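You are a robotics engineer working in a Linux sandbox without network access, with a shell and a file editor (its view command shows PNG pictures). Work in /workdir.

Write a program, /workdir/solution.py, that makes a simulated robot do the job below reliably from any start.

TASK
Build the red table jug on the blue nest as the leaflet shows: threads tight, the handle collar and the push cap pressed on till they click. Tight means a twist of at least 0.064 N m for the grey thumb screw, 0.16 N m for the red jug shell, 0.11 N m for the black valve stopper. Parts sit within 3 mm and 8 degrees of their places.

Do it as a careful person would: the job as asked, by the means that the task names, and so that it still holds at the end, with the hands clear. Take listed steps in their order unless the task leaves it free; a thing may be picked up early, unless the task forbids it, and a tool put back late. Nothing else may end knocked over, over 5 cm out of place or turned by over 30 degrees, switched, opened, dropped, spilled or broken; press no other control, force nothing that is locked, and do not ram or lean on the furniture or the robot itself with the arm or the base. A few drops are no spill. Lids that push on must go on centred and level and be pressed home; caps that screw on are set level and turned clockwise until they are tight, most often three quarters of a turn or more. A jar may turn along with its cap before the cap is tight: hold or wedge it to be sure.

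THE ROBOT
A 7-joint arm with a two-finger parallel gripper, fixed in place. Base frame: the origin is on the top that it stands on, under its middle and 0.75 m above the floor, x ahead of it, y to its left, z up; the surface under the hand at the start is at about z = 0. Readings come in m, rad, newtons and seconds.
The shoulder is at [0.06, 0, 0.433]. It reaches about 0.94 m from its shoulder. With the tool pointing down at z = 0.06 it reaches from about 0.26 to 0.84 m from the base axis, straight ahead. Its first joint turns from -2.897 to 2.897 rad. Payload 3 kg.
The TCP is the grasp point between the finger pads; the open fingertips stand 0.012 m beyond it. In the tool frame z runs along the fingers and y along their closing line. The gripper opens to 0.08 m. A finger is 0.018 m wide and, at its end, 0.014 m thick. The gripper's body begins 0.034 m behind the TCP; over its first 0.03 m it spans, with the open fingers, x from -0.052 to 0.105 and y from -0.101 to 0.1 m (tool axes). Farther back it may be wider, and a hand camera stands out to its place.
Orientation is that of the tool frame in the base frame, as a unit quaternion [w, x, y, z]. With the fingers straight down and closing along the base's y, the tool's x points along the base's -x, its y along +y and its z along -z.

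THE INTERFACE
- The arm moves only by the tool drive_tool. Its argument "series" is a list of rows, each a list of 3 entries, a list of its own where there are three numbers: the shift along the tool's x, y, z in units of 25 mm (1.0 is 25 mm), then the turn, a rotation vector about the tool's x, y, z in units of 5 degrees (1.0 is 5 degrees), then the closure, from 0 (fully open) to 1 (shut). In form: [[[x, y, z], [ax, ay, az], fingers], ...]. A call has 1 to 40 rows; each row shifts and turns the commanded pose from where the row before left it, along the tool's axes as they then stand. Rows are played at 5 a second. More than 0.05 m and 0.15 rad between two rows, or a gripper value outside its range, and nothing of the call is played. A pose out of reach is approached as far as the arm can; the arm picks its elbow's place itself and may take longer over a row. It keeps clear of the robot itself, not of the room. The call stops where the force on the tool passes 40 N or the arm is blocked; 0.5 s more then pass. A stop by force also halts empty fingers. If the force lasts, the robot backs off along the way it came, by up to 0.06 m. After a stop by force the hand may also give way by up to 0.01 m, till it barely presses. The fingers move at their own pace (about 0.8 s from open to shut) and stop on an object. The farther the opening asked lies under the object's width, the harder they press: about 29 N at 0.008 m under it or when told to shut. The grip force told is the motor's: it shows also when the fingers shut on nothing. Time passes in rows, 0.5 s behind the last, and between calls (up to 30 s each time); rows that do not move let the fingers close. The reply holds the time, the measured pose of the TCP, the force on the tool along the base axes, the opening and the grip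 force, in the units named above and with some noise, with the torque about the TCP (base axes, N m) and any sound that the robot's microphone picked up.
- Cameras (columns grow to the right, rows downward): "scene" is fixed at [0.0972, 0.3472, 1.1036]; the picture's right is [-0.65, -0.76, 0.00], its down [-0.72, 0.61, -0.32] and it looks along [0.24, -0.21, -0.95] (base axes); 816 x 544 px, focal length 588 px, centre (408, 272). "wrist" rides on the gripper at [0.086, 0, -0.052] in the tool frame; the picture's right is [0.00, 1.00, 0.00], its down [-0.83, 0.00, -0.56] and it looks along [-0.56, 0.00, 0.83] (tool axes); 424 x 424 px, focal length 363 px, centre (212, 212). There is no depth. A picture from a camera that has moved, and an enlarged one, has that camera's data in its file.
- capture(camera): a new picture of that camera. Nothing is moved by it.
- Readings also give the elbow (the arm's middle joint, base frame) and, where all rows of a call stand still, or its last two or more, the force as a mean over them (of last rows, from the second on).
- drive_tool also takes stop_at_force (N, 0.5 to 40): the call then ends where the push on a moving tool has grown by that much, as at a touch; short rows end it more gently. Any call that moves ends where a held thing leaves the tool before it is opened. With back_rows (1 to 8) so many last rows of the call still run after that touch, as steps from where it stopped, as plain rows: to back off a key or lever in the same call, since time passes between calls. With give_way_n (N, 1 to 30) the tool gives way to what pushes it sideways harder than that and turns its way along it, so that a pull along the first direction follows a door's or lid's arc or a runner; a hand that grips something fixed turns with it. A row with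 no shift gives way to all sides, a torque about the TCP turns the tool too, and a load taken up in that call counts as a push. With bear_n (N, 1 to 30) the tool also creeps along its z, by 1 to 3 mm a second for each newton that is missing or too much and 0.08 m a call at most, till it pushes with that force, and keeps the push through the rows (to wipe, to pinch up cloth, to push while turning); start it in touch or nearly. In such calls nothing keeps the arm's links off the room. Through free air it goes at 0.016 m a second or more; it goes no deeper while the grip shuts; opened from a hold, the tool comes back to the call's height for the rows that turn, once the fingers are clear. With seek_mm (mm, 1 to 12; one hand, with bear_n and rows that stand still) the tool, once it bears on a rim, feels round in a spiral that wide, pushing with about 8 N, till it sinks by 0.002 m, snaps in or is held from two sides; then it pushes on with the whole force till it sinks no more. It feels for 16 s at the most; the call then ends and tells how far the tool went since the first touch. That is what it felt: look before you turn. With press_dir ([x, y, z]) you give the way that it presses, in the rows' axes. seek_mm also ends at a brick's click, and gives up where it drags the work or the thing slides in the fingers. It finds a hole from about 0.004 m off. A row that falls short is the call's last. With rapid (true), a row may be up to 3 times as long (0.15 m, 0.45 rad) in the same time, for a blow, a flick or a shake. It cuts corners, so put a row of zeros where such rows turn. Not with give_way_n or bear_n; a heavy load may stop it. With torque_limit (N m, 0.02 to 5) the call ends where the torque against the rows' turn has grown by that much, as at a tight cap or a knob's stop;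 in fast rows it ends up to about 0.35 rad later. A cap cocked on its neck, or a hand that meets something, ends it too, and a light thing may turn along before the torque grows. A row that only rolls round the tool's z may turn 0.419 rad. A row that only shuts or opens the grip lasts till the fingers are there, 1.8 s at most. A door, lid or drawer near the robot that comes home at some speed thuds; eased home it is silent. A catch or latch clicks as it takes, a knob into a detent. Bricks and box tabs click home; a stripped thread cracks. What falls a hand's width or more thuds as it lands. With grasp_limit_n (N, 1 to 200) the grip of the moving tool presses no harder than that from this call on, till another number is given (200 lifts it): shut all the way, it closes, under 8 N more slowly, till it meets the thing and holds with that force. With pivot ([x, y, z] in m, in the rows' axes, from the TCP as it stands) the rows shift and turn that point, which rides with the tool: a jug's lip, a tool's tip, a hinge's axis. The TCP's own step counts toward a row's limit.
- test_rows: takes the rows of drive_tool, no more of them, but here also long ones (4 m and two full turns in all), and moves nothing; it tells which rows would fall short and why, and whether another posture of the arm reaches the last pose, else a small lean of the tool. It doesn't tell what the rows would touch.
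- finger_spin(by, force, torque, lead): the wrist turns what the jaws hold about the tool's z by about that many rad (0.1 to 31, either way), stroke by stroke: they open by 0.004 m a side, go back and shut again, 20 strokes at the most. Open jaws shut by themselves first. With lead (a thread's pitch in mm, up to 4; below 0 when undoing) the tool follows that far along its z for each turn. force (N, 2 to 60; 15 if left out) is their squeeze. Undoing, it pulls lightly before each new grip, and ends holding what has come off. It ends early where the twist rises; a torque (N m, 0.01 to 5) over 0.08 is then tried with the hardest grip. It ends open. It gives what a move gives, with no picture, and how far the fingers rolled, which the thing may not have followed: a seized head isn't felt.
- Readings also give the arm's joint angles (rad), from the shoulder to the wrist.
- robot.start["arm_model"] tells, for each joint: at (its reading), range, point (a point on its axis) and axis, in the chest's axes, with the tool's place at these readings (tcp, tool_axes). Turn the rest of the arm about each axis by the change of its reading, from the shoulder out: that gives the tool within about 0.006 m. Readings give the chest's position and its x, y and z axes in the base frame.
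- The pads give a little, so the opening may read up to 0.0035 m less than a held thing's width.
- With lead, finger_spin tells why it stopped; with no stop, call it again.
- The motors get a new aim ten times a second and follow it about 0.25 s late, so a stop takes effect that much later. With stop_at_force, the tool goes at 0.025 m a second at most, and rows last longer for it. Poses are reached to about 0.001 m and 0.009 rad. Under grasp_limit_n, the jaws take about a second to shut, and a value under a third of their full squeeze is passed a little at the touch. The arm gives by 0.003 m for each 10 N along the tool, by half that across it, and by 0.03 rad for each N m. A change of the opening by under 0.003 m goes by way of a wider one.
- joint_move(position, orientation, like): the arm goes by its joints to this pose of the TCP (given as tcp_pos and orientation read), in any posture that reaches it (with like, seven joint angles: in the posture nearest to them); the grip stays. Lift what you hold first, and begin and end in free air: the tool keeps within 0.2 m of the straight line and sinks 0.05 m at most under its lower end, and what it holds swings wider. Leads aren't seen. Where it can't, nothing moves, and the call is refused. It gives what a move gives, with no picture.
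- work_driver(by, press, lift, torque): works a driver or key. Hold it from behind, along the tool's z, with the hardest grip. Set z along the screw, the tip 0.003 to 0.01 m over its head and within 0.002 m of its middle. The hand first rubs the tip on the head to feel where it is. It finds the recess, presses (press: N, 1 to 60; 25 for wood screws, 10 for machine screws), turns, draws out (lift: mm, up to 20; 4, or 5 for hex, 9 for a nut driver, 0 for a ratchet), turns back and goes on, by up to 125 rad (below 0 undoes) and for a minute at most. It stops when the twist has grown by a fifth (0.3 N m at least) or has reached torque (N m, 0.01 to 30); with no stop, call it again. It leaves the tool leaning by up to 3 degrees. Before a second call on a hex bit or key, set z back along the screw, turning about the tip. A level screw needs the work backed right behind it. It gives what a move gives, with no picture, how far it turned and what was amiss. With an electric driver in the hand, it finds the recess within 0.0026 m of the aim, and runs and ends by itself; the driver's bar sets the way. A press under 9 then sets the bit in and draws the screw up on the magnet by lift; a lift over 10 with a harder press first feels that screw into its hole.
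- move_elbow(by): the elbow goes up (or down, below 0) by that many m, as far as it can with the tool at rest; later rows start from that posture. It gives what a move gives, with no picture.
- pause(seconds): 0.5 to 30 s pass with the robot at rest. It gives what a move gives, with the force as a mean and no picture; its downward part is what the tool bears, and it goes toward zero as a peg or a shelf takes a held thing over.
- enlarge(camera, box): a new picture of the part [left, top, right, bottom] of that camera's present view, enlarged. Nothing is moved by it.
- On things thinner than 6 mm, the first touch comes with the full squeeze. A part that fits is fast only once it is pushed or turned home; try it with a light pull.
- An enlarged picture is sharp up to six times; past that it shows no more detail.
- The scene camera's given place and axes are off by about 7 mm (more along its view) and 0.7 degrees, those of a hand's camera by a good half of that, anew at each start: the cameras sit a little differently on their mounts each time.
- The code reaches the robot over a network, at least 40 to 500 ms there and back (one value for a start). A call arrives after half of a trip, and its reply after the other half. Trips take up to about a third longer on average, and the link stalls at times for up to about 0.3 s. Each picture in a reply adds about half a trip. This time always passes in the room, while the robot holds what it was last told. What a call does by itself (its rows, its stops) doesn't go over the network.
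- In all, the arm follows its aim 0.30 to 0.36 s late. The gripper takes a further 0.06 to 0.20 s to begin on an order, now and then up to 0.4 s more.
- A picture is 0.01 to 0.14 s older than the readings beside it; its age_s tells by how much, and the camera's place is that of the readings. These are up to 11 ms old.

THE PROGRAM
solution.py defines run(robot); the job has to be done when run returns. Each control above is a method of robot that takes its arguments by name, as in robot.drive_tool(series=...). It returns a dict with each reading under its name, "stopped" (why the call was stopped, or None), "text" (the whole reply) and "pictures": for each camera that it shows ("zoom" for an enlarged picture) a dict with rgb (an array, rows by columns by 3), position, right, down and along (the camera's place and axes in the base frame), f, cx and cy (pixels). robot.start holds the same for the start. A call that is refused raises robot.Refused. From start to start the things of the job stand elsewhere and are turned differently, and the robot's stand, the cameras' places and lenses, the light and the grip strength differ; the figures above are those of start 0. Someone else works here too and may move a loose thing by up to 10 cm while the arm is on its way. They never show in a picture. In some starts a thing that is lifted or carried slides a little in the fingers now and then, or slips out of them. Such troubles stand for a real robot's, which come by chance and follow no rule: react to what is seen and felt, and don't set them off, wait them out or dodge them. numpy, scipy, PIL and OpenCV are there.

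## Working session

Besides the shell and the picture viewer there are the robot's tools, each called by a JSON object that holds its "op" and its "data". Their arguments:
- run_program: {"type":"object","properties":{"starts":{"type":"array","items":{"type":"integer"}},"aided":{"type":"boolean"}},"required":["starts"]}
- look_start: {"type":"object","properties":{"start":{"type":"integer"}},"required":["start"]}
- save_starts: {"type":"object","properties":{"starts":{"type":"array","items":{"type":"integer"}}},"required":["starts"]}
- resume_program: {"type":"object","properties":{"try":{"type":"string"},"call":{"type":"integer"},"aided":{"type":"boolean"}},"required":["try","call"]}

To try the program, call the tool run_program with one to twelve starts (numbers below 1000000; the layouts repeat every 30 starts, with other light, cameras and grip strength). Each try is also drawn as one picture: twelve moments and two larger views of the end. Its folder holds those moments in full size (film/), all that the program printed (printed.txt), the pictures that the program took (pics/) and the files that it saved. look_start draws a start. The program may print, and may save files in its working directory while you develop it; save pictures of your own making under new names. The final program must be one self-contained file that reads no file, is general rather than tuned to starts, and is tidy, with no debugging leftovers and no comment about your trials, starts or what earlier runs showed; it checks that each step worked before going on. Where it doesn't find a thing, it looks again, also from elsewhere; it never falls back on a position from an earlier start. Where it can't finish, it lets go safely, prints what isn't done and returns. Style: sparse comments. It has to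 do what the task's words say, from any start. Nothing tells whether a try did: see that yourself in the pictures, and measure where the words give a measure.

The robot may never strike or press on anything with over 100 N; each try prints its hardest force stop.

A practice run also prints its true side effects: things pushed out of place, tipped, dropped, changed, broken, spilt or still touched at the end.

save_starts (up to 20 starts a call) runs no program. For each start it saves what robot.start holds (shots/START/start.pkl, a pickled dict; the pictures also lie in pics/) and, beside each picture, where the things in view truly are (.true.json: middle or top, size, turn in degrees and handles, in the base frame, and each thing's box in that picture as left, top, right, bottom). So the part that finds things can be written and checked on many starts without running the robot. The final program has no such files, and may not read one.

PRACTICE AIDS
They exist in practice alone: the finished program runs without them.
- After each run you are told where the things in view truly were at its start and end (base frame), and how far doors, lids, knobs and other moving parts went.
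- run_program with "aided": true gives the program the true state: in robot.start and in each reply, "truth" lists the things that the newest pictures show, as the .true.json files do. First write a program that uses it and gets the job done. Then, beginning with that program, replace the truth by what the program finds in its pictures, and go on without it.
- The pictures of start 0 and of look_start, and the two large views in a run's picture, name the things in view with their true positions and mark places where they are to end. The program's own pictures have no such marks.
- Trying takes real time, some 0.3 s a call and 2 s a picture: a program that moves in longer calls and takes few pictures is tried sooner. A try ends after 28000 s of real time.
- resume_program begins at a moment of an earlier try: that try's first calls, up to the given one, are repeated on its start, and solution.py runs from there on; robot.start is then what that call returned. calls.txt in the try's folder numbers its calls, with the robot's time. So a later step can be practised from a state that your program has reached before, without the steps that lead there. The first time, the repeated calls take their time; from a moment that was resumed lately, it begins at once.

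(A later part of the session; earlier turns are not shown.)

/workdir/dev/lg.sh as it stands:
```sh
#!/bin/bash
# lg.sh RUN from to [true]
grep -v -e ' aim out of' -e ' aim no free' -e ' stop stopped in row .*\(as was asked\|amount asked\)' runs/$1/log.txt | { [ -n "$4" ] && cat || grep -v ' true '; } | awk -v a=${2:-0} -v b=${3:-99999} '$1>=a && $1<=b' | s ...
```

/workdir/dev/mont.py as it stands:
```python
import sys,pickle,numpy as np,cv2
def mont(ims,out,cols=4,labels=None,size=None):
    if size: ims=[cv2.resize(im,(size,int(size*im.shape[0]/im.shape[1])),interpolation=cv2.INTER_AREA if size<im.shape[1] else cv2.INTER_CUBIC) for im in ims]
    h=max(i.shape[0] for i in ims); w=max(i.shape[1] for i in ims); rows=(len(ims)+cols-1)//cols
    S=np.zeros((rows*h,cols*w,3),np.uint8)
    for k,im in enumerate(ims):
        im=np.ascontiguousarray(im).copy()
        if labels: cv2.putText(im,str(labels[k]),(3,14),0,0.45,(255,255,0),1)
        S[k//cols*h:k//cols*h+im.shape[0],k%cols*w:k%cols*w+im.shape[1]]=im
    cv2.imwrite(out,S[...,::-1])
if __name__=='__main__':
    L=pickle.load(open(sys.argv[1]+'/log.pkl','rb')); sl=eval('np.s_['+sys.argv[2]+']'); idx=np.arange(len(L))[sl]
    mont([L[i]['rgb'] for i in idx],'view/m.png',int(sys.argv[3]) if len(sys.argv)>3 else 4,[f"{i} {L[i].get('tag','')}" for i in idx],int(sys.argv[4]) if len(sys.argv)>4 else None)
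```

```bash
cd /workdir; cat src/j_hands.py; cat src/d_parts.py
```

```text
# ---------------------------------------------------------------- picking, placing, turning

class Hands:
    def __init__(self, eyes):
        self.eyes, self.mover, self.arm, self.room = eyes, eyes.mover, eyes.arm, eyes.mover.room
        self.planner = Planner(self.mover)
        self.part = self.hold = self.edges = None
        self.screwed, self.last_try = 0.0, self.arm.pose.R

    def pick(self, part, hold):
        arm, self.last_try = self.arm, self.room.pose(part).R @ hold.tool.R
        pose = self.approach(part, hold)
        arm.grip()
        tool = pose.inverse() @ arm.pose
        tool.p += tool.R[:, 1] * (tool.R[:, 1] @ (hold.spot - tool.p))
        self.part, self.hold, self.screwed = part, replace(hold, tool=tool), 0.0
        del self.room.things[part]
        self.feel()
        view = self.eyes.shoot()
        self.refit_hold(view, part.shape, 0.0)
        self.edges = as_seen(view, part.shape, self.carried) or part.shape
        self.mover.slide(arm.pose.raised(Planner.LIFT), step=0.012)
        self.review()

    def approach(self, part, hold):
        """Brings the open fingers round the part, looking twice on the way, since it may be moved meanwhile."""
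        arm, views = self.arm, []
        pose = first = self.room.pose(part)
        arm.open_to(hold.opening)
        self.mover.travel((pose @ hold.stance).backed(Planner.BACK), self.planner.reach(pose @ hold.stance))
        rise, loose = (0, 0) if first.p[2] == 0 else (0.7 * MM, 0.02)
        spin = 0.02 if part in (FOOT, COLLAR) or first.tilt > 0.1 else 0
        for play, back in ((4 * MM, 22 * MM), (1.5 * MM, 3 * MM)):
            views.append(self.eyes.shoot(pose @ part.shape.middle, max(3 * part.shape.span, 0.08)))
            pose, score = refit(views, part.shape, pose, [play, play, rise, loose, loose, spin], screens=self.room.near(pose.p, part))
            log('sight', part.name, (pose.p - first.p) / MM, pose.p / MM, score, 0.0)  #D
            if score < 0.34 or np.linalg.norm(pose.p - first.p) > 6 * MM:
                raise Gone(f"the {part.name} has moved")
            if arm.glide((pose @ hold.stance).backed(back), stop_at_force=7)["stopped"]:
                raise Gone(f"the hand met something at the {part.name}")
        arm.settle(pose @ hold.stance)
        if arm.pose.gap(pose @ hold.stance)[0] > 2.5 * MM:
            raise NoWay(f"the hand can't get to the {part.name}")
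        return pose

    @property
    def holding(self):
        return self.part is not None and -5 * MM < self.arm.width - self.hold.width < 2.5 * MM

    @property
    def carried(self):
        return self.arm.pose @ self.hold.tool.inverse()

    def feel(self):
        if not self.holding:
            raise Gone(f"the {self.part.name} isn't in the fingers")

    def refit_hold(self, view, shape, sag):
        """Takes note of where the part sits between the fingers, given how far it may have sunk; returns how well it is seen."""
        pose, down = self.carried, np.abs(self.arm.pose.R[2])
        frame = Pose(pose @ self.hold.spot, self.arm.pose.R)
        x, _, z = sag * down + 2 * MM * (1 - down)
        _, unmoved = refit([view], shape, pose, [0.4 * MM, 0.4 * MM, 0.4 * MM, 0.002, 0.005, 0.002], frame)
        found, score = refit([view], shape, pose, [x, 0.4 * MM, z, 0.002, 25 * sag, 0.002], frame)
        change = frame.inverse() @ found @ pose.inverse() @ frame
        moved = score > unmoved + 0.1 and np.linalg.norm(change.p) + 0.03 * abs(turn_of(change.R)[1]) > 1.2 * MM
        log('held' if sag else 'grip', self.part.name, change.p / MM, np.degrees(turn_of(change.R))[1], score, unmoved, self.arm.width / MM, 'at', pose.p / MM)  #D
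        if score > 0.4 and (moved or not sag):
            if sag: log('SLID', self.part.name, change.p / MM, np.degrees(turn_of(change.R))[1])  #D
            self.hold.tool = found.shifted(-frame.R[:, 1] * change.p[1]).inverse() @ self.arm.pose
        self.mover.load = self.hold.tool.inverse() @ self.part.shape.skin
        return max(score, unmoved)

    def review(self):
        """Compares how the part sits between the fingers with how it sat when it was gripped."""
        self.feel()
        view = self.eyes.shoot()
        if self.refit_hold(view, self.edges, 8 * MM) < 0.4:
            self.refit_hold(view, self.part.shape, 12 * MM)

    def bring(self, targets, height):
        """Carries the part to this height over the best of the targets, and returns that one."""
        _, target, joints = self.planner.landing(self.part, self.hold, targets, height)
        if target is None:
            raise NoWay(f"no room to set the {self.part.name} down")
        self.mover.travel((target @ self.hold.tool).raised(height + 12 * MM), joints)
        self.review()
        self.hover(target, height)
        return target

    def hover(self, target, height):
        self.arm.settle((target @ self.hold.tool).raised(height))
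        self.feel()

    def lower(self, height, step=1.2 * MM, force=4):
        """Goes down till the part is at this height or touches something; tells whether it touched."""
        stopped = self.arm.glide(self.arm.pose.raised(height - self.carried.p[2]), step=step, stop_at_force=force)["stopped"]
        self.feel()
        return bool(stopped)

    def bear(self, force, rows=None, **options):
        """Pushes down, during the rows or else for a moment."""
        reply = self.arm.drive(rows or [self.arm.row()] * 6, bear_n=force, press_dir=(-self.arm.pose.R[2]).tolist(), **options)
        if not rows: log('bear', force, self.arm.pose.p / MM, self.arm.force)  #D
        return reply

    def release(self):
        arm, part = self.arm, self.part
        self.room.put(part, self.carried)
        arm.open_to(self.hold.width + 7 * MM)
        self.part, self.mover.load = None, np.zeros((0, 3))
        self.mover.slide(arm.pose.backed(35 * MM), step=0.015)

    def let_go(self):
        """Opens the fingers and draws back, whatever state they are in."""
        arm = self.arm
        if arm.closure == 1:
            arm.open_to(min(arm.width + 10 * MM, 0.08))
        self.part, self.mover.load = None, np.zeros((0, 3))
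        back = arm.pose.backed(40 * MM)
        if self.room.clearance(back @ hand(arm.width)) >= min(self.room.clearance(arm.pose @ hand(arm.width)), 5 * MM):
            arm.glide(back, step=0.015)

    def press(self, part):
        """Presses on the part's top with the fingertips till it clicks."""
        arm, tool = self.arm, self.planner.poke(part)
        arm.open_to(max(part.width - 25 * MM, 0))
        self.mover.travel(tool.raised(25 * MM))
        arm.settle(tool.raised(6 * MM))
        arm.glide(tool.raised(-6 * MM), step=1.2 * MM, stop_at_force=4)
        for force in (10, 18, 28):
            if not arm.latched:
                self.bear(force)
        self.mover.slide(arm.pose.raised(30 * MM))

    def twist(self, axis, readings):
        """The mean torque about the upright through a point."""
        arm = self.arm
        return np.mean([arm.rest()["torque"][2] + np.cross(arm.pose.p - axis, arm.force)[2] for _ in range(readings)])

    def screw(self, part, stroke):
        """Turns the part clockwise, stroke by stroke, till it is tight."""
        arm, (_, aim, pitch, length) = self.arm, THREADS[part]
        opening = part.width + 9 * MM
        arm.open_to(opening)
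        self.mover.travel(stroke.tool.raised(35 * MM))
        zero, snug, limit = self.twist(stroke.axis, 5), False, max(self.screwed, length) + 1.2 * TAU
        while self.screwed < limit:
            grip = stroke.tool.raised(max(length - self.screwed, 0) * pitch / TAU + MM)
            if arm.glide(grip, stop_at_force=7)["stopped"]:
                raise Trouble(f"the fingers met something at the {part.name}")
            arm.settle(grip)
            arm.grip()
            if abs(arm.width - part.width) > 4 * MM:
                raise Gone(f"the {part.name} isn't in the fingers")
            if not snug:
                rows, angle = [arm.row()] * 2, 0.0
                while angle < stroke.angle:
                    step = np.interp(self.screwed + angle - length, (-1.2, -0.8, 0.9, 1.5), (0.14, 0.035, 0.035, 0.07))
                    rows.append(arm.row(*stroke.step(step)))
                    angle += step
                snug = bool(self.bear(4, rows, torque_limit=max(0.55 * aim, 0.09))["stopped"])
                log('stroke', self.screwed, stroke.done(arm.pose), stroke.angle, arm.pose.p / MM, arm.force, arm.reply['torque'], snug)  #D
            tight, snug = self.tighten(part, stroke, zero) if snug else (False, False)
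            angle = stroke.done(arm.pose)
            self.screwed += angle
            arm.open_to(opening)
            if tight:
                return self.mover.slide(arm.pose.raised(35 * MM), step=0.015)
            self.mover.slide(arm.pose.raised(grip.p[2] + 2 * MM - arm.pose.p[2]))
            count = int(np.ceil(abs(angle) / (0.35 if stroke.tool.tilt > 3.1 else 0.14))) or 1
            arm.drive([arm.row(*stroke.step(-angle / count))] * count)
            self.mover.check()
        raise Trouble(f"the {part.name} doesn't get tight")

    def tighten(self, part, stroke, zero):
        """Goes on in small steps, measuring the twist; tells whether the part is tight, and whether it is still snug."""
        arm, (asked, aim, _, _), twists = self.arm, THREADS[part], [0.0]
        while stroke.done(arm.pose) < stroke.angle + 0.12:
            arm.drive([arm.row(*stroke.step(0.012 if twists[-1] > 0.04 else 0.02))])
            twists.append(self.twist(stroke.axis, 2) - zero)
            if twists[-1] > aim:
                twists[-1] = 0.4 * twists[-1] + 0.6 * (self.twist(stroke.axis, 3) - zero)
            tight = twists[-1] > aim or (len(twists) > 12 and min(twists[-12:]) > 1.2 * asked) or "pop" in arm.sounds
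            if tight or (len(twists) > 12 and max(twists[-6:]) < 0.05):
                log('tight' if tight else 'slack', self.screwed + stroke.done(arm.pose), np.array(twists), zero)  #D
                return tight, False
        log('steps', np.array(twists))  #D
        return False, True
# ---------------------------------------------------------------- the jug and the bench (mm)

class Thing:
    """mark: the height of a section that shows its colour from all sides."""

    def __init__(self, name, colour, mark, *solids):
        self.name, self.colour, self.mark, self.shape = name, colour, mark * MM, Shape(*solids)


class Part(Thing):
    """seat: the height of its foot in the jug. entry: how far it slides in.
    band: the height and width at which it is pinched, and how far that spot lies beyond the TCP."""

    def __init__(self, name, colour, seat, entry, band, *solids):
        super().__init__(name, colour, band[0], *solids)
        self.seat, self.entry = seat * MM, entry * MM
        self.spot, self.width, self.depth = np.array(band) * MM
        self.pinches = [(Pose(UP * self.spot), self.width, self.depth, 0.0)]
        self.top = solids[0].top


FOOT = Part("jug foot", "black", 12, 6, (18, 31, 6),
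            Lathe((0, 0), (42.5, 0), (44.3, 2.1), (45.5, 10.5), (45.9, 16.6), (43.2, 17.5), (43.2, 24.9), (42, 26.6), (39.9, 26.6),
                  (39.9, 6.7), (38, 4.7), (15.8, 4.7), (15.8, 22.2), (10.7, 22.2), (10.7, 11.3), (0, 11.3), plain=(5, 11, 14)),
            Block((-17.1, -17.1, 0), (17.1, 17.1, 10.3)))
SCREW = Part("thumb screw", "grey", 25.3, 11, (17, 31, 8),
             Lathe((0, 0), (9.1, 0), (9.1, 9.4), (16.1, 9.4), (15.8, 19.2), (15.1, 20.5), (5, 20.5), (5, 23.8), (4, 25.3), (0, 25.3),
                   plain=(4,)))
CUSHION = Part("cushion", "brown", 45.5, 5, (12, 57, 5),
               Lathe((5.4, 0.8), (27.3, 0), (28.6, 1.6), (28.6, 19.1), (26.1, 19.1), (26.1, 7), (5.4, 7), plain=(5,)))
LINER = Part("glass liner", "steel", 51.8, 14, (104, 37, 3),
             Lathe((0, 0), (25, 0), (27.3, 10.5), (34.8, 33.3), (35.1, 50), (34.6, 70), (28.5, 83.2), (18.6, 92), (18.5, 112.2),
                   (14.5, 112.2), (14.5, 80), (0, 80), plain=(10,)))
GASKET = Part("neck gasket", "white", 156.2, 8.5, (6, 44, 8.5),
              Lathe((18.7, 1), (22.1, 0), (22.1, 10), (21, 11.2), (14.4, 11.2), (14.4, 8.2), (18.7, 8.2)))
SHELL = Part("jug shell", "red", 28, 138, (134, 51, 3),
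             Lathe((44.5, 0), (46.4, 0.6), (48.7, 24), (48.6, 50.5), (45.5, 80.7), (40, 103.8), (31.1, 121.6), (25.6, 121.6),
                   (25.6, 142.6), (14.5, 142.6), (14.5, 138), (23, 138), (23, 119), (38, 100), (44.5, 50), plain=(10,)))
RING = Part("trim ring", "yellow", 149.3, 21, (4.5, 59, 9), Lathe((26.3, 0), (29.5, 0), (29.5, 9.2), (26.3, 9.2)))
STRAINER = Part("tea strainer", "steel", 135.2, 36, (41, 36.4, 8),
                Lathe((0, 0), (12.8, 0), (13.1, 35.8), (18, 35.8), (18.1, 45.5), (16.9, 45.5), (16.9, 37.5), (12.5, 37.5),
                      (12.2, 2.2), (0, 2.2)))
HANDLE = Rod((-28, 0, 22.7, 5.7), (-45, 0, 29.5, 5.7), (-67, 0, 19, 5.7), (-76, 0, -6.4, 5.7), (-76, 0, -42, 5.7),
             (-71, 0, -68.5, 5.7))
COLLAR = Part("handle collar", "black", 158, 22, (23, 59, 3),
              Lathe((27, 0), (29.5, 0), (29.5, 34.8), (18.8, 34.8), (18.8, 14.6), (27, 14.6), plain=(5,)), HANDLE,
              Rod((29, 5.5, 31, 5.5), (49.4, 2, 34.8, 1.7)), Rod((29, -5.5, 31, 5.5), (49.4, -2, 34.8, 1.7)))
STOPPER = Part("valve stopper", "black", 182.4, 10, (18, 48.4, 7),
               Lathe((4.6, 0), (16.8, 0.4), (16.8, 11.3), (24.4, 11.3), (24.1, 22.5), (10, 22.8), (9.7, 28.6), (7.7, 28.6),
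                     (7.4, 22.4), (4.6, 22.4)))
PIN = Part("valve pin", "yellow", 187.3, 24, (26.5, 14, 8),
           Lathe((0, 0), (3, 0), (3.9, 1.3), (3.9, 18.5), (7, 18.5), (7, 29.6), (6.1, 30.6), (0, 30.6)))
CAP = Part("push cap", "red", 205.7, 12, (11, 28.8, 6),
           Lathe((0, 0), (13.2, 0), (14.5, 0.8), (14.5, 15.1), (13.1, 17.2), (0, 17.8), plain=(3,)))

# Each part in the leaflet's order, with the part that it is centred on.
STEPS = {FOOT: None, SCREW: FOOT, CUSHION: SCREW, LINER: CUSHION, GASKET: LINER, SHELL: FOOT, RING: SHELL,
         STRAINER: SHELL, COLLAR: SHELL, STOPPER: COLLAR, PIN: STOPPER, CAP: PIN}
# How far above its seat a part rests before it is screwed down or clicked on.
PROUD = {SCREW: 3.8 * MM, SHELL: 4.7 * MM, STOPPER: 2.8 * MM, COLLAR: 2 * MM, CAP: 5 * MM}
# The twist asked for, the twist aimed at (N m), the pitch and the thread's length in radians.
THREADS = {SCREW: (0.064, 0.13, 1.5 * MM, 12.4), SHELL: (0.16, 0.25, 3 * MM, 9.2), STOPPER: (0.11, 0.16, 2.5 * MM, 5.8)}
CLICKS = (COLLAR, CAP)
# Parts that slide on the mat without tipping over.
SQUAT = (CUSHION, GASKET, RING, STOPPER, CAP)

RING.pinches += [(Pose(UP * height * MM), RING.width, RING.depth, 0.2) for height in (5.6, 6.6)]
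COLLAR.pinches += [(Pose(UP * height * MM), COLLAR.width, 0, 0.1) for height in (5, 12)]
COLLAR.pinches += [(Pose((a + b) / 2, turn([0, np.arctan2(*(a - b)[::2]), 0])), 11.4 * MM, 3 * MM, 0.9)
                   for a, b in zip(HANDLE.knots[1:], HANDLE.knots[2:])]

BOLTS = np.array([(x, y, 16.1) for x in (-53, 53) for y in (-53, 53)]) * MM
NEST = Shape(Block((-65, -65, 0), (65, 65, 11.8), 2), Block((-11, -11, 0), (11, 11, 17.8)),
             Marks(*[circle(4.85 * MM, z, 18, (x, y)) for x, y, z in BOLTS]))
POST = Thing("post", "white", 8, Lathe((0, 0), (25, 0), (25, 96), (0, 96)), Block((-42, -42, 0), (42, 42, 8)))
LEAFLET = Shape(Wedge(*[(x, y, z) for x in (-213, 213) for y, z in ((-4, 0), (148, 270), (196, 270), (196, 0))]))
# The leaflet's front edge, its sides and the frame printed along them.
SHEET = Shape(Marks(segment(*np.array([(-210, 0, 0), (210, 0, 0)]) * MM),
                    *[segment(*np.array([(x, 0, 0), (x, 152, 263)]) * MM) for x in (-212, -201, 201, 212)]))
STAND = Shape(Block((-190, -130, 0), (145, 220, 100)))
POLE = Shape(Rod((-150, 170, 0, 35), (-150, 170, 1500, 35)))
COLUMN = Shape(Rod((50, 0, 100, 100), (60, 0, 430, 90)))
```

```bash
cd /workdir; W=190 dev/lg.sh 027_start130 790 900 true
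```

```text
802 #548 bear 4 [406.53 45.05 184.6 ] [-1.31 -0.18 4.08]
802 #548 touch [0. 0. 0.] -0.10 [406.38 44.31 135.1 ] [-1.31 -0.18 4.08]
807 #553 true [406. 46. 158.] -125.00 0 [135. 180.] tcp [410.7 36.5 250.9]
812 #556 true [406. 46. 158.] -125.00 0 [135. 180.] tcp [413. 51.4 251.6]
812 #556 inspect tea strainer [406.91 44.6 135.11] top [406.68 44.77 180.61] [0.49 -0.09 0.36] [0.66 0.60]
812 #556 ===== handle collar
812 #556 move handle collar rest_on_neck slant 0.26 1.37 spot [0. 0. 12.] 6.00 0.00
828 #560 true [349. -370. 26.] -69.00 90 [-17. 68.] tcp [318.5 -409.6 80. ]
828 #560 sight handle collar [1.24 1.15 -0.28] [339.57 -393.11 28.6 ] 0.59 0.00
830 #562 true [349. -370. 26.] -69.00 90 [-17. 68.] tcp [325.7 -402. 47.4]
830 #562 sight handle collar [1.07 1.11 0.15] [339.4 -393.15 29.03] 0.52 0.00
838 #569 true [349. -369. 26.] -69.00 90 [-17. 68.] tcp [328.4 -396.4 28.8]
838 #569 grip handle collar [-0.44 0.54 -0.02] 0.00 0.59 0.60 57.80 at [339.38 -393.1 29.04]
840 #571 true [349. -369. 48.] -69.00 90 [6. 90.] tcp [328.5 -396.4 51.2]
840 #571 held handle collar [-0.18 -0.1 -0.19] 0.08 0.80 0.80 57.80 at [339.89 -392.97 51.54]
849 #576 true [394. 60. 182.] -44.00 0 [126. 238.] tcp [407.4 47.8 211. ]
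849 #576 held handle collar [0.3 -0.44 0.79] 0.14 0.75 0.75 57.80 at [408.04 47.06 199.23]
863 #585 neck [0. 0. 0.] [0.62 0.11 5.23] [0.3 -0.7 1. ]
871 #591 true [398. 60. 145.] -69.00 28 [69. 221.] tcp [398.3 43.3 306.2]
876 #594 true [398. 60. 145.] -69.00 28 [69. 221.] tcp [413.4 38.4 306. ]
876 #594 inspect handle collar [410.78 45.92 163.28] top [410.72 46.45 198.07] [3.91 5.27 92.86] [0.30 0.21 0.26 0.20]
876 #594 TROUBLE Gone the handle collar isn't on the jug
899 #609 hunt handle collar 0.59 [450.67 64.15 0. ]
```

```bash
cd /workdir; W=190 dev/lg.sh 027_start130 876 2000 true | head -40; cat dev/pics.py; ls runs/027_start130; W=190 dev/lg.sh 027_start137 0 3000 true | grep -n -e TROUBLE -e SLID -e '=====' -e ' move ' -e REFUS
```

```text
876 #594 true [398. 60. 145.] -69.00 28 [69. 221.] tcp [413.4 38.4 306. ]
876 #594 inspect handle collar [410.78 45.92 163.28] top [410.72 46.45 198.07] [3.91 5.27 92.86] [0.30 0.21 0.26 0.20]
876 #594 TROUBLE Gone the handle collar isn't on the jug
899 #609 hunt handle collar 0.59 [450.67 64.15 0. ]
930 #618 accept handle collar 0.83 [397.19 66.42 135.45] [0.54 0.16 0.83]
930 #618 hunt handle collar 0.54 [447.19 91.29 0. ]
930 #618 hunt handle collar 0.52 [441.06 102.02 0. ]
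998 #656 hunt handle collar 0.68 [-48.35 -371.29 0. ]
1034 #669 accept handle collar 0.66 [-38.25 -355.32 31.09] [0.38 0.92 0.02]
1034 #669 hunt handle collar 0.60 [-42.61 -344.44 0. ]
1034 #669 hunt handle collar 0.45 [427.51 135.98 0. ]
1073 #682 accept handle collar 0.42 [383.88 91.26 110.05] [0.98 0.05 0.21]
1140 #721 hunt handle collar 0.68 [-48.52 -371.47 0. ]
1169 #734 accept handle collar 0.78 [-24.26 -379.11 35.24] [0.41 -0.85 -0.32]
1169 #734 hunt handle collar 0.61 [-43.13 -344.31 0. ]
1169 #734 hunt handle collar 0.33 [433.03 142.39 0. ]
1203 #747 accept handle collar 0.45 [385.98 89.34 110.52] [0.81 0.04 0.58]
import sys,pickle,glob,json,cv2,numpy as np
sys.path.insert(0,'/workdir/dev')
from mont import mont
def entries(run):
    run='/workdir/runs/'+run
    L=pickle.load(open(run+'/log.pkl','rb')); F=sorted(glob.glob(run+'/pics/*.png'),key=lambda f:int(f.split('/')[-1].split('_')[0]))
    F=[f for f in F if not f.split('/')[-1].startswith('000')]
    for l,f in zip(L,F): l['file']=f
    return L
def picture(f):
    j=json.load(open(f[:-4]+'.json')); j['rgb']=cv2.imread(f)[...,::-1].copy(); return j
def view(l,jug,tint=None):
    v=jug.View(picture(l['file']),jug.Pose(*l['cor']),l['width'])
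    if tint is not None: v.balance[:2]=tint
    return v
if __name__=='__main__':
    L=[l for l in entries(sys.argv[1]) if int(sys.argv[2])<=l['n']<=int(sys.argv[3])]
    mont([picture(l['file'])['rgb'] for l in L],'/workdir/view/m.png',int(sys.argv[4]) if len(sys.argv)>4 else 4,[str(l['n']) for l in L],int(sys.argv[5]) if len(sys.argv)>5 else 300)
calls.txt
dump_room_86.pkl
film
film.png
log.pkl
log.txt
pics
printed.txt
solution.py
21:167 #88 ===== jug foot
27:186 #97 move jug foot insert slant 0.00 0.00 spot [0. 0. 18.] 6.00 0.00
43:239 #134 ===== thumb screw
44:239 #134 move thumb screw insert slant 0.00 0.00 spot [0. 0. 17.] 6.00 0.00
75:564 #357 ===== cushion
76:564 #357 move cushion insert slant 0.00 0.00 spot [0. 0. 12.] 6.00 0.00
92:615 #392 ===== glass liner
93:615 #392 move glass liner insert slant 0.39 0.39 spot [0. 0. 104.] 6.00 0.00
109:678 #424 ===== neck gasket
110:678 #424 move neck gasket insert slant 0.00 0.00 spot [0. 0. 6.] 6.00 0.00
130:743 #469 ===== jug shell
131:743 #469 move jug shell insert slant 0.00 0.00 spot [0. 0. 134.] 6.00 0.00
155:947 #598 ===== trim ring
157:947 #598 move handle collar park slant 0.58 1.01 spot [0. 0. 5.] 6.00 0.00
166:987 #615 REFUSED joint_move it found no way there; nothing moved [-0.44 0.17 0.00 2.38 0.19 1.16 -2.95] {'position': [0.35551258749128417, 0.378600672273861, 0.23617308969049558], 'orientati
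167:987 #615 TROUBLE NoWay it found no way there; nothing moved
168:988 #617 REFUSED joint_move it found no way there; nothing moved [-0.44 0.17 0.00 2.38 0.19 1.16 -2.95] {'position': [0.35551258749128417, 0.378600672273861, 0.23617308969049558], 'orientati
169:988 #617 TROUBLE again it found no way there; nothing moved
173:1063 #648 move handle collar park slant 1.17 0.67 spot [0. 0. 23.] 6.00 0.00
189:1157 #688 move trim ring insert slant 0.20 0.20 spot [0. 0. 6.6] 6.00 0.00
200:1189 #707 SLID trim ring [-1.25 0.03 2.64] 1.25
206:1213 #721 ===== tea strainer
207:1213 #721 move tea strainer insert slant 0.00 0.00 spot [0. 0. 41.] 6.00 0.00
222:1259 #752 SLID tea strainer [0.15 0.04 4.23] 0.38
228:1280 #766 ===== handle collar
229:1280 #766 move handle collar rest_on_neck slant 0.21 1.37 spot [0. 0. 12.] 6.00 0.00
238:1309 #783 REFUSED joint_move it found no way there; nothing moved [0.91 0.08 0.00 2.25 0.15 0.98 0.79] {'position': [0.47720547486639087, 0.1875255089623297, 0.3167], 'orientation': [-0.1044
239:1309 #783 TROUBLE NoWay it found no way there; nothing moved
240:1313 #786 REFUSED joint_move it found no way there; nothing moved [0.91 0.07 0.00 2.24 0.15 1.00 0.79] {'position': [0.47720547486639087, 0.1875255089623297, 0.3262713318148987], 'orientatio
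241:1313 #786 TROUBLE again it found no way there; nothing moved
244:1390 #818 move handle collar rest_on_neck slant 0.24 1.37 spot [0. 0. 12.] 6.00 0.00
259:1459 #855 TROUBLE Gone the handle collar isn't on the jug
```

```bash
cd /workdir; python3 dev/pics.py 027_start130 576 596 3 420; cp view/m.png view/m130.png; W=220 dev/lg.sh 027_start137 1280 1470 true; python3 dev/pics.py 027_start137 835 856 3 420; cp view/m.png view/m137.png
```

```text
1280 #766 true [477. 187. 158.] -161.00 0 [135. 180.] tcp [469.9 193.4 252.3]
1280 #766 inspect tea strainer [477.89 186.82 135.57] top [477.63 186.28 181.07] [1.06 0.37 0.76] [0.48 0.42]
1280 #766 ===== handle collar
1280 #766 move handle collar rest_on_neck slant 0.21 1.37 spot [0. 0. 12.] 6.00 0.00
1292 #770 true [319. 386. 24.] 92.00 90 [-24. 72.] tcp [360.6 405.9 79.1]
1292 #770 sight handle collar [0.81 0.46 -0.36] [339.29 404.32 29.41] 0.60 0.00
1294 #772 true [319. 386. 24.] 92.00 90 [-24. 72.] tcp [354.6 407.4 48.9]
1294 #772 sight handle collar [0.74 0.31 0.21] [339.21 404.17 29.98] 0.56 0.00
1304 #779 true [320. 386. 25.] 91.00 91 [-25. 75.] tcp [350.8 403.8 30.2]
1304 #779 grip handle collar [1.06 0.64 -0. ] -0.00 0.51 0.45 58.10 at [339.25 403.15 30.02]
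1306 #781 true [321. 387. 46.] 91.00 91 [-4. 96.] tcp [351.1 404.7 51.7]
1306 #781 held handle collar [-0.55 0.03 0.22] 0.14 0.72 0.71 58.10 at [338.51 404.03 51.74]
1309 #783 REFUSED joint_move it found no way there; nothing moved [0.91 0.08 0.00 2.25 0.15 0.98 0.79] {'position': [0.47720547486639087, 0.1875255089623297, 0.3167], 'orientation': [-0.10443295760133504, 0.7620184419182
1309 #783 TROUBLE NoWay it found no way there; nothing moved
1313 #786 REFUSED joint_move it found no way there; nothing moved [0.91 0.07 0.00 2.24 0.15 1.00 0.79] {'position': [0.47720547486639087, 0.1875255089623297, 0.3262713318148987], 'orientation': [-0.10443295760133504, 0.7
1313 #786 TROUBLE again it found no way there; nothing moved
1362 #806 hunt handle collar 1.30 [349.28 382.88 0. ]
1390 #818 accept handle collar 1.26 [340.3 399.68 29.9 ] [0.3 0.95 -0.04]
1390 #818 move handle collar rest_on_neck slant 0.24 1.37 spot [0. 0. 12.] 6.00 0.00
1405 #822 true [321. 382. 25.] 91.00 91 [-25. 75.] tcp [362.8 403.3 78.4]
1405 #822 sight handle collar [-1.61 -0.64 -0.19] [338.69 399.05 29.71] 0.62 0.00
1407 #824 true [321. 382. 25.] 91.00 91 [-25. 75.] tcp [353.9 400.6 51. ]
1407 #824 sight handle collar [-1.49 -0.66 -0.05] [338.81 399.02 29.85] 0.59 0.00
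1417 #831 true [321. 381. 25.] 92.00 91 [-25. 74.] tcp [350.2 399. 30.6]
1417 #831 grip handle collar [-0.81 0.49 -0.01] -0.00 0.53 0.54 58.10 at [338.83 398.29 29.88]
1419 #833 true [321. 381. 46.] 92.00 91 [-4. 96.] tcp [350. 399.2 52. ]
1419 #833 held handle collar [0.46 -0.03 -0.45] 0.10 0.78 0.78 58.10 at [337.84 398.44 51.46]
1428 #837 true [468. 203. 182.] -58.00 1 [126. 239.] tcp [478.2 187.2 211.6]
1428 #837 held handle collar [0.63 0.03 0.08] 0.23 0.70 0.70 58.10 at [478.18 186.84 198.76]
1444 #846 neck [0. 0. 0.] [-1.96 1.1 7.86] [-0.2 -0.2 0.5]
1454 #852 true [474. 202. 142.] -67.00 28 [61. 224.] tcp [465.5 186.9 309. ]
1459 #855 true [474. 202. 142.] -67.00 28 [61. 224.] tcp [479.3 179.7 308.8]
1459 #855 inspect handle collar [477.17 186.92 168. ] top [476.47 187.45 202.79] [1.37 9.99 78.47] [0.26 0.22 0.25 0.18]
1459 #855 TROUBLE Gone the handle collar isn't on the jug
```

View /workdir/view/m130.png

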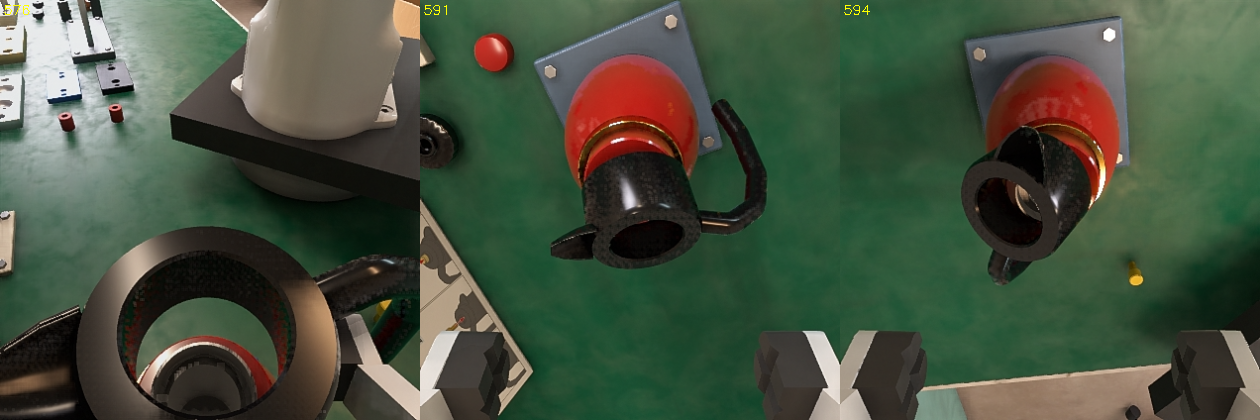

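View /workdir/view/m137.png

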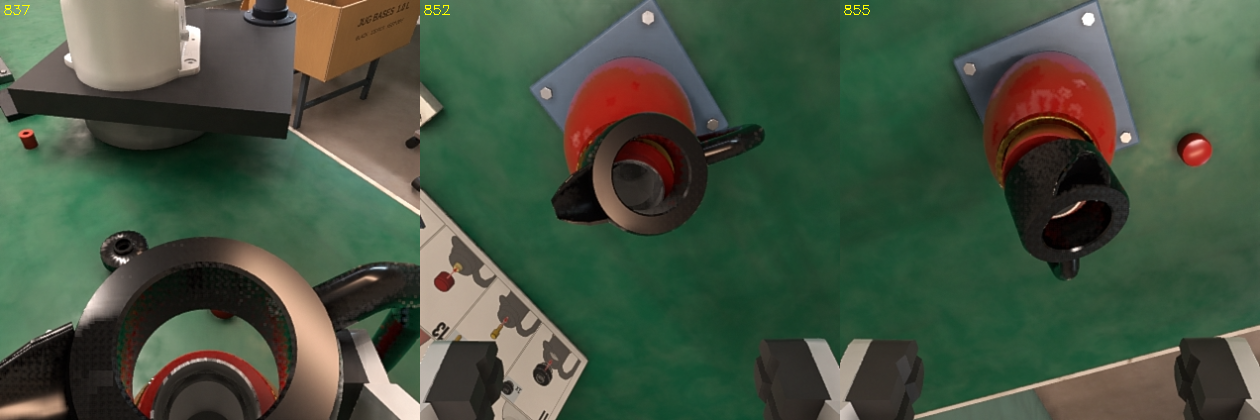

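```bash
cd /workdir; for s in 120 125 127 128 138 143 146 148 149; do echo "== $s"; W=170 dev/lg.sh 027_start$s 0 3000 true | awk '/===== handle collar/{f=1} /===== valve stopper/{f=0} f' | grep -v -e ' sight ' -e ' bear ' | awk '{ if ($3=="true") {last=$0; next} if ($3=="inspect") print last; print }' ; done
```

```text
== 120
891 #605 ===== handle collar
891 #605 move handle collar insert slant 0.01 0.00 spot [0. 0. 23.] 6.00 0.00
911 #618 grip handle collar [-0.31 -0.12 -0. ] 0.00 0.59 0.59 57.60 at [373.8 -235.03 81.36]
912 #620 held handle collar [-0.23 0.14 -1.04] 0.05 0.75 0.56 57.60 at [373.39 -235.69 103.17]
920 #624 held handle collar [-0.87 -0.05 0.46] 1.29 0.60 0.58 57.60 at [442.58 80.42 196.06]
933 #631 touch [0. 0. 0.] 7.67 [443.45 80.39 165.67] [-1.77 0.47 14.51]
934 #633 held handle collar [-1.43 -0.22 0.59] 0.15 0.55 0.47 57.60 at [443.09 80.19 165.76]
945 #641 touch [0.9 0. 0. ] 7.06 [443.41 80.31 165.06] [-2.14 0.09 14.92]
957 #649 touch [0.45 -0.78 0. ] 6.56 [442.7 80.67 164.56] [-1.38 -0.81 14.57]
969 #658 touch [-0.45 -0.78 0. ] 7.06 [443.49 81.01 165.06] [-3.39 -1.77 14.94]
970 #660 held handle collar [-1.23 -0.2 0.16] -3.03 0.55 0.39 57.40 at [443.02 80.77 164.86]
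970 #660 SLID handle collar [-1.23 -0.2 0.16] -3.03
982 #668 touch [-0.9 0. 0. ] 7.45 [443.79 82.06 165.45] [-2.1 -0.56 15.09]
994 #677 touch [-0.45 0.78 0. ] 7.35 [443.82 80.81 165.35] [-2.85 3.35 14.74]
1006 #686 touch [0.45 0.78 0. ] 7.45 [443.4 80.94 165.45] [-2.93 0.91 15.15]
1007 #688 held handle collar [0.36 -0.26 0.02] -0.56 0.55 0.55 57.40 at [443.58 80.57 165.65]
1018 #696 touch [1.8 0. 0. ] 6.75 [441.92 79.4 164.75] [-1.05 0.76 15.59]
1030 #705 touch [-1.56 0.9 0. ] 6.55 [444.52 81.35 164.55] [-3.83 -1.33 14.88]
1043 #714 touch [0.9 -1.56 0. ] 6.35 [442.36 81. 164.35] [-1.51 -0.73 14.65]
1044 #716 held handle collar [0.73 -0.14 0.51] -6.62 0.50 0.42 57.20 at [441.96 81.11 164.54]
1055 #724 touch [0. 1.8 0. ] 6.35 [444.27 80.08 164.35] [-3.97 0.55 14.87]
1068 #733 touch [-0.9 -1.56 0. ] 5.75 [443.45 82.22 163.75] [-1.78 -2.27 14.96]
1079 #742 touch [1.56 0.9 0. ] 5.44 [443.19 79.95 163.44] [-1.97 -0.21 14.32]
1080 #744 held handle collar [-2.78 0.16 6.97] 2.09 0.49 0.36 57.20 at [442.92 79.7 163.54]
1080 #744 SLID handle collar [-2.78 0.16 6.97] 2.09
1093 #752 touch [-1.8 0. 0. ] -1.80 [445.63 81.65 156.2 ] [-3.59 -0.38 14.95]
1105 #761 true [455. 94. 140.] -134.00 0 [84. 196.] tcp [437.2 88. 297.2]
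1105 #761 inspect handle collar [443.16 80.56 158.45] top [443.1 80.19 193.25] [0.77 0.45 0.62] [0.59 0.54 0.60 0.53]
1118 #769 HEARD snap
1125 #776 true [455. 94. 139.] -134.00 0 [83. 195.] tcp [446.8 72.1 299.7]
1125 #776 inspect handle collar [443.35 80.55 157.42] top [443.01 80.33 192.22] [0.65 -0.58 0.75] [0.62 0.56 0.62 0.56]
== 125
1024 #678 ===== handle collar
1024 #678 move handle collar rest_on_neck slant 0.05 1.57 spot [0. 0. 12.] 6.00 0.00
1045 #691 grip handle collar [-0.55 0.15 -0. ] -0.00 0.12 0.11 57.60 at [291.79 -332.36 35.04]
1047 #693 held handle collar [0.92 -0.04 -0.46] 0.46 0.60 0.59 57.60 at [291.49 -332.66 58.54]
1056 #698 held handle collar [0.98 0.16 -0.86] 2.61 0.44 0.32 57.70 at [335.68 47.29 198.47]
1056 #698 SLID handle collar [0.98 0.16 -0.86] 2.61
1065 #702 neck [0. 0. 0.] [0.98 -0.88 8.56] [-0.3 -0.9 -0.7]
1077 #711 true [338. 63. 140.] -96.00 0 [84. 196.] tcp [340.5 56.1 309.4]
1077 #711 inspect handle collar [336.01 47.06 157.49] top [335.97 46.53 192.29] [0.53 -0.51 37.86] [0.39 0.37 0.58 0.53]
1077 #711 move handle collar insert slant 0.39 0.39 spot [0. 0. 23.] 6.00 0.00
1094 #722 grip handle collar [-0.71 -0.05 -0.08] 0.00 0.44 0.44 58.40 at [336.4 47.35 157.22]
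1096 #724 held handle collar [0.34 0.2 -0.53] -0.43 0.56 0.54 58.40 at [336.83 46.72 178.22]
1100 #728 held handle collar [0.57 0.44 -0.43] -0.57 0.56 0.54 58.40 at [335.5 46.55 195.92]
1118 #739 HEARD snap
1120 #740 touch [0. 0. 0.] -2.28 [336.69 46.72 155.72] [2.06 2.88 5.4 ]
1130 #749 true [349. 58. 139.] -136.00 0 [83. 195.] tcp [340.9 56. 297.1]
1130 #749 inspect handle collar [335.45 47.65 155.86] top [335.69 47.04 190.66] [0.19 -2.14 3.14] [0.55 0.46 0.54 0.42]
== 127
1200 #709 ===== handle collar
1200 #709 move handle collar rest_on_neck slant 0.22 1.37 spot [0. 0. 12.] 6.00 0.00
1219 #719 grip handle collar [-0.98 0.3 -0. ] -0.00 0.49 0.51 58.10 at [177.66 625.19 29.53]
1221 #721 held handle collar [-0.01 -0.31 0.5 ] 0.00 0.82 0.82 58.10 at [177.6 623.5 51.51]
1231 #726 held handle collar [0.82 -0.09 1.25] 0.29 0.70 0.27 58.00 at [254.61 321. 198.15]
1231 #726 SLID handle collar [0.82 -0.09 1.25] 0.29
1248 #735 neck [0. 0. 0.] [0.22 -1.02 0.41] [-0.1 0.4 -0.7]
1262 #744 true [237. 324. 140.] -13.00 0 [84. 196.] tcp [264.7 317.9 300.9]
1262 #744 inspect handle collar [254.88 321.5 158.41] top [255.39 321.02 193.2 ] [0.28 0.4 76.45] [0.44 0.38 0.57 0.51]
1262 #744 move handle collar insert slant 0.02 0.00 spot [0. 0. 23.] 6.00 0.00
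1282 #757 grip handle collar [-0.34 0.28 0. ] 0.00 0.49 0.50 57.80 at [255.19 321.93 158.57]
1284 #759 held handle collar [-0.49 -0.36 -0.23] -0.16 0.67 0.66 57.80 at [254.86 321.79 180.47]
1290 #763 held handle collar [-0.88 0.13 0.63] -0.57 0.55 0.49 57.80 at [254.98 319.86 196.36]
1306 #772 HEARD snap
1308 #773 touch [0. 0. 0.] -0.74 [255.98 322.17 157.26] [-0.48 -0.54 5.22]
1321 #782 true [255. 338. 139.] -89.00 0 [83. 195.] tcp [263.8 317.1 298.1]
1321 #782 inspect handle collar [256.05 321.1 157.49] top [255.65 320.94 192.29] [0.51 -0.51 0.77] [0.58 0.52 0.57 0.51]
== 128
939 #578 ===== handle collar
939 #578 move handle collar rest_on_neck slant 0.16 1.57 spot [0. 0. 12.] 6.00 0.00
965 #591 grip handle collar [-0.25 0.06 -0. ] 0.00 0.51 0.56 57.60 at [393.85 -30.1 33.39]
967 #593 held handle collar [-0.37 -0.4 -0.02] 0.01 0.79 0.79 57.60 at [393.1 -29.6 55.83]
976 #597 held handle collar [0.21 -0.45 0.45] -0.08 0.68 0.69 57.60 at [153.35 369.79 196.27]
992 #606 neck [0. 0. 0.] [0.43 -1. 1.7 ] [-0.2 -0.5 -0.2]
1006 #615 true [138. 365. 140.] 17.00 0 [84. 196.] tcp [164.9 370.7 302.8]
1006 #615 inspect handle collar [153.7 369.68 157.9 ] top [154.19 369.54 192.7 ] [0.18 -0.1 106.44] [0.49 0.41 0.54 0.49]
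1006 #615 move handle collar insert slant 0.01 0.00 spot [0. 0. 23.] 6.00 0.00
1026 #628 grip handle collar [0.83 0.45 0. ] -0.00 0.51 0.53 57.80 at [153.12 369.65 157.9 ]
1028 #630 held handle collar [0.34 0. -2.15] -0.73 0.56 0.54 57.80 at [152.69 368.25 180.69]
1035 #634 held handle collar [1.98 0.02 -4.31] -5.38 0.49 0.37 57.80 at [153.64 369.12 195.29]
1035 #634 SLID handle collar [1.98 0.02 -4.31] -5.38
1053 #645 touch [0. 0. 0.] 9.82 [154.34 370.44 167.82] [0.27 -3.86 14.66]
1054 #647 held handle collar [-1.65 -0.06 2. ] 4.61 0.56 0.47 57.80 at [154.44 370.03 168. ]
1067 #655 touch [0.9 0. 0. ] 9.71 [154.23 369.47 167.71] [-0.87 -1.35 14.5 ]
1082 #664 touch [0.45 -0.78 0. ] 4.37 [153.79 369.93 162.37] [1.88 -0.72 14.19]
1095 #673 touch [-0.45 -0.78 0. ] 4.48 [154.5 371.3 162.48] [-0.21 -2.21 14.53]
1096 #675 held handle collar [-0.54 0.09 2.1 ] 4.47 0.57 0.50 57.80 at [154.24 370.72 162.68]
1109 #683 touch [-0.9 0. 0. ] 4.58 [155.21 371.4 162.58] [-0.43 -2.42 14.67]
1123 #692 touch [-0.45 0.78 0. ] 4.07 [155.08 371.14 162.07] [-0.31 -2.04 14.7 ]
1136 #701 touch [0.45 0.78 0. ] 4.27 [156.4 370.3 162.27] [-1.4 -0.87 14.13]
1138 #703 held handle collar [-2.05 -0.29 4.51] 5.00 0.55 0.46 57.80 at [156.28 369.73 162.27]
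1151 #711 touch [1.8 0. 0. ] 4.18 [155.1 369.4 162.18] [-0.35 -0.88 14.61]
1164 #720 HEARD snap
1164 #720 touch [-1.56 0.9 0. ] 3.68 [155.82 373.36 161.68] [0.15 -2.63 14.73]
1177 #729 true [154. 388. 139.] -89.00 0 [83. 195.] tcp [164.6 369.8 302.5]
1177 #729 inspect handle collar [154.78 369.38 157.12] top [154.51 368.92 191.92] [0.52 -0.88 0.99] [0.48 0.37 0.56 0.48]
== 138
1030 #571 ===== handle collar
1030 #571 move handle collar rest_on_neck slant 0.11 1.57 spot [0. 0. 5.] 6.00 0.00
1062 #585 grip handle collar [-0.29 -0.01 -0. ] 0.00 0.48 0.57 57.40 at [411.18 -191.75 29.04]
1064 #587 held handle collar [0.25 0.57 -0.35] -0.03 0.78 0.77 57.40 at [410.81 -190.56 51.15]
1078 #591 held handle collar [0.65 -0.28 0.61] 0.17 0.66 0.65 57.40 at [403.43 187.89 199.14]
1089 #595 neck [0. 0. 0.] [0.09 0.08 2.05] [0.3 0.5 0.2]
1104 #604 true [394. 200. 140.] -44.00 0 [84. 196.] tcp [398.6 181. 303.6]
1104 #604 inspect handle collar [406.04 186.16 157.57] top [406.77 185.75 192.36] [0.9 -0.44 89.38] [0.59 0.42 0.59 0.53]
1104 #604 move handle collar insert slant 0.02 0.00 spot [0. 0. 23.] 6.00 0.00
1125 #617 grip handle collar [-0.44 0.11 -0. ] 0.00 0.42 0.46 57.70 at [405.59 186.34 158.34]
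1127 #619 held handle collar [0.36 0.03 -0.04] -0.08 0.71 0.70 57.70 at [404.04 186.1 179.65]
1134 #623 held handle collar [-1.02 -0.33 1.02] 2.68 0.53 0.51 57.70 at [406.5 185.44 195.74]
1145 #628 HEARD snap
1147 #629 touch [0. 0. 0.] -0.76 [406.24 186.52 157.24] [1.15 1.43 4.79]
1160 #638 true [419. 200. 139.] -135.00 0 [83. 195.] tcp [415. 183.1 298.4]
1160 #638 inspect handle collar [406.38 186.64 156.41] top [406.14 186.65 191.21] [0.27 -1.59 0.78] [0.58 0.52 0.58 0.51]
== 143
869 #616 ===== handle collar
869 #616 move handle collar rest_on_neck slant 0.18 1.37 spot [0. 0. 12.] 6.00 0.00
887 #629 grip handle collar [-1.61 -0.1 0. ] 0.00 0.55 0.42 57.80 at [386.25 486.7 28.63]
889 #631 held handle collar [-0.13 0.15 0.25] -0.17 0.85 0.85 57.80 at [385.67 488.05 49.31]
898 #636 held handle collar [-2.17 0.14 2.92] -1.78 0.38 0.35 57.80 at [408.8 187.56 196.79]
898 #636 held handle collar [3.6 0.18 -0.92] -0.44 0.43 0.25 57.80 at [408.8 187.56 196.79]
898 #636 SLID handle collar [3.6 0.18 -0.92] -0.44
911 #645 neck [0. 0. 0.] [-0.09 -0.48 9.15] [0.5 -0.5 0.2]
923 #654 true [381. 400. 24.] -174.00 90 [-24. 72.] tcp [409.2 177.7 309.7]
923 #654 inspect handle collar [410.03 185.1 170.57] top [410.03 186.29 205.35] [3.18 12.55 55.24] [0.22 0.15 0.26 0.20]
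923 #654 TROUBLE Gone the handle collar isn't on the jug
945 #669 hunt handle collar 1.22 [384.26 371.82 0. ]
974 #681 accept handle collar 1.24 [365.82 378.51 29.08] [0.29 -0.96 0. ]
974 #681 move handle collar rest_on_neck slant 0.20 1.37 spot [0. 0. 12.] 6.00 0.00
997 #692 grip handle collar [-0.08 0.08 -0.02] 0.00 0.48 0.57 57.80 at [366.52 377.56 29.39]
999 #694 held handle collar [-0.25 -0.29 0.45] 0.07 0.80 0.80 57.80 at [368.22 377.17 52.37]
999 #694 wriggle 13 4 3.63
1020 #699 held handle collar [-0.89 -0.03 0.58] 0.24 0.48 0.46 57.80 at [407.4 185.93 197.27]
1033 #708 neck [0. 0. 0.] [-0.41 -0.18 7.84] [0.8 0.2 0.5]
1045 #717 true [419. 179. 142.] 137.00 12 [74. 211.] tcp [408.4 177.6 309.3]
1045 #717 inspect handle collar [406.82 187.01 163.11] top [407.23 180.45 197.28] [6.37 4.48 90.51] [0.44 0.49 0.42 0.45]
1045 #717 move handle collar insert slant 0.19 0.00 spot [0. 0. 23.] 6.00 0.00
1064 #730 grip handle collar [-1.19 -0.29 -0.01] 0.00 0.38 0.41 57.70 at [406.49 186.19 162.76]
1065 #732 held handle collar [-0.29 -0. 0.03] -0.10 0.69 0.69 57.70 at [406.35 186.43 184.47]
1070 #736 held handle collar [0.02 0.05 -0.15] -0.20 0.47 0.47 57.70 at [406.76 186.47 196.19]
1082 #746 HEARD snap
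1082 #746 touch [0. 0. 0.] -0.81 [407.33 186.62 157.19] [0.12 -1.14 1.28]
1092 #755 true [419. 200. 139.] -134.00 0 [83. 195.] tcp [410.1 178.4 299. ]
1092 #755 inspect handle collar [407.18 185.88 157.58] top [406.77 185.97 192.38] [0.85 -0.42 1.03] [0.52 0.46 0.43 0.42]
== 146
1231 #650 ===== handle collar
1231 #650 move handle collar rest_on_neck slant 0.22 1.37 spot [0. 0. 12.] 6.00 0.00
1257 #663 grip handle collar [0.13 0.12 -0. ] -0.00 0.50 0.50 57.60 at [510.47 0.1 29.73]
1260 #665 held handle collar [0.07 -0.14 -0.3 ] 0.17 0.78 0.78 57.60 at [509.76 -1.47 52.61]
1270 #670 held handle collar [0.47 0.42 0.38] 0.38 0.74 0.73 57.60 at [368.62 -257.07 198.58]
1288 #679 neck [0. 0. 0.] [-0.67 0.5 6.49] [-0.1 -1.1 -1. ]
1303 #688 true [365. -272. 140.] 72.00 0 [84. 196.] tcp [373.3 -263.2 308.2]
1303 #688 inspect handle collar [370.36 -255.65 158.87] top [370.32 -255.42 193.67] [0.31 0.87 109.48] [0.45 0.35 0.54 0.44]
1303 #688 move handle collar insert slant 0.01 0.00 spot [0. 0. 23.] 6.00 0.00
1328 #701 grip handle collar [0.62 0.17 0. ] 0.00 0.45 0.37 58.60 at [369.99 -256.83 158.49]
1331 #703 held handle collar [-1.03 -0.28 0.19] -0.31 0.55 0.54 58.60 at [369.95 -257.52 179.79]
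1339 #707 held handle collar [-0.7 -0.16 0.79] -0.35 0.46 0.46 58.60 at [370.26 -254.4 196.59]
1349 #711 HEARD snap
1349 #711 touch [0. 0. 0.] -0.81 [370.16 -255.66 157.19] [0.65 1.83 1.89]
1362 #720 true [388. -255. 139.] -179.00 0 [83. 195.] tcp [366.8 -246.6 297.7]
1362 #720 inspect handle collar [369.68 -255.27 157.5 ] top [369.23 -255.5 192.3 ] [0.8 -0.5 0.92] [0.50 0.43 0.39 0.36]
== 148
994 #620 ===== handle collar
994 #620 move handle collar insert slant 0.39 0.39 spot [0. 0. 23.] 6.00 0.00
1009 #630 grip handle collar [-0.04 0.45 0.13] -0.00 0.61 0.63 58.40 at [325.06 -151.78 19.8 ]
1011 #632 held handle collar [-0.07 -0.44 0.02] 0.32 0.74 0.76 58.40 at [325.13 -151.79 41.64]
1019 #636 held handle collar [-0.6 -0.39 0.6 ] 0.65 0.68 0.66 58.40 at [335.27 116.28 196.02]
1033 #645 HEARD snap
1035 #646 touch [0. 0. 0.] -0.10 [334.32 115.78 157.9 ] [0.07 1.34 4.87]
1047 #655 true [348. 130. 139.] -133.00 0 [83. 195.] tcp [334.2 127.4 298.9]
1047 #655 inspect handle collar [335.05 116.55 157.46] top [334.78 116.37 192.26] [0.42 -0.54 0.98] [0.64 0.58 0.64 0.59]
== 149
870 #576 ===== handle collar
870 #576 move handle collar insert slant 0.01 0.00 spot [0. 0. 23.] 6.00 0.00
893 #589 grip handle collar [-0.87 0.06 -0. ] 0.00 0.44 0.52 58.60 at [375.07 -89.58 80.6 ]
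895 #591 held handle collar [-0.46 -0.57 0.41] 0.04 0.74 0.74 58.60 at [374.36 -91.3 101.7 ]
902 #595 held handle collar [-0.1 -0.34 0.24] 0.15 0.56 0.56 58.60 at [441.87 223.38 195.7 ]
920 #606 touch [0. 0. 0.] 6.80 [441.92 224.12 164.8 ] [-1.23 -3.66 12.84]
921 #608 held handle collar [-0.09 -0.13 0.07] -3.29 0.56 0.46 58.60 at [441.66 224.44 164.9 ]
921 #608 SLID handle collar [-0.09 -0.13 0.07] -3.29
933 #616 touch [0.9 0. 0. ] 6.61 [442.01 222.87 164.61] [-3.82 -0.96 14.21]
941 #622 HEARD snap
943 #623 touch [0.45 -0.78 0. ] -1.39 [441.1 222.71 156.61] [-0.89 -0.34 5.38]
955 #632 true [454. 236. 139.] -133.00 0 [83. 195.] tcp [443.8 212.5 298.2]
955 #632 inspect handle collar [441.68 223.58 156.27] top [441.43 223.27 191.07] [0.55 -1.73 0.86] [0.57 0.51 0.52 0.38]
```

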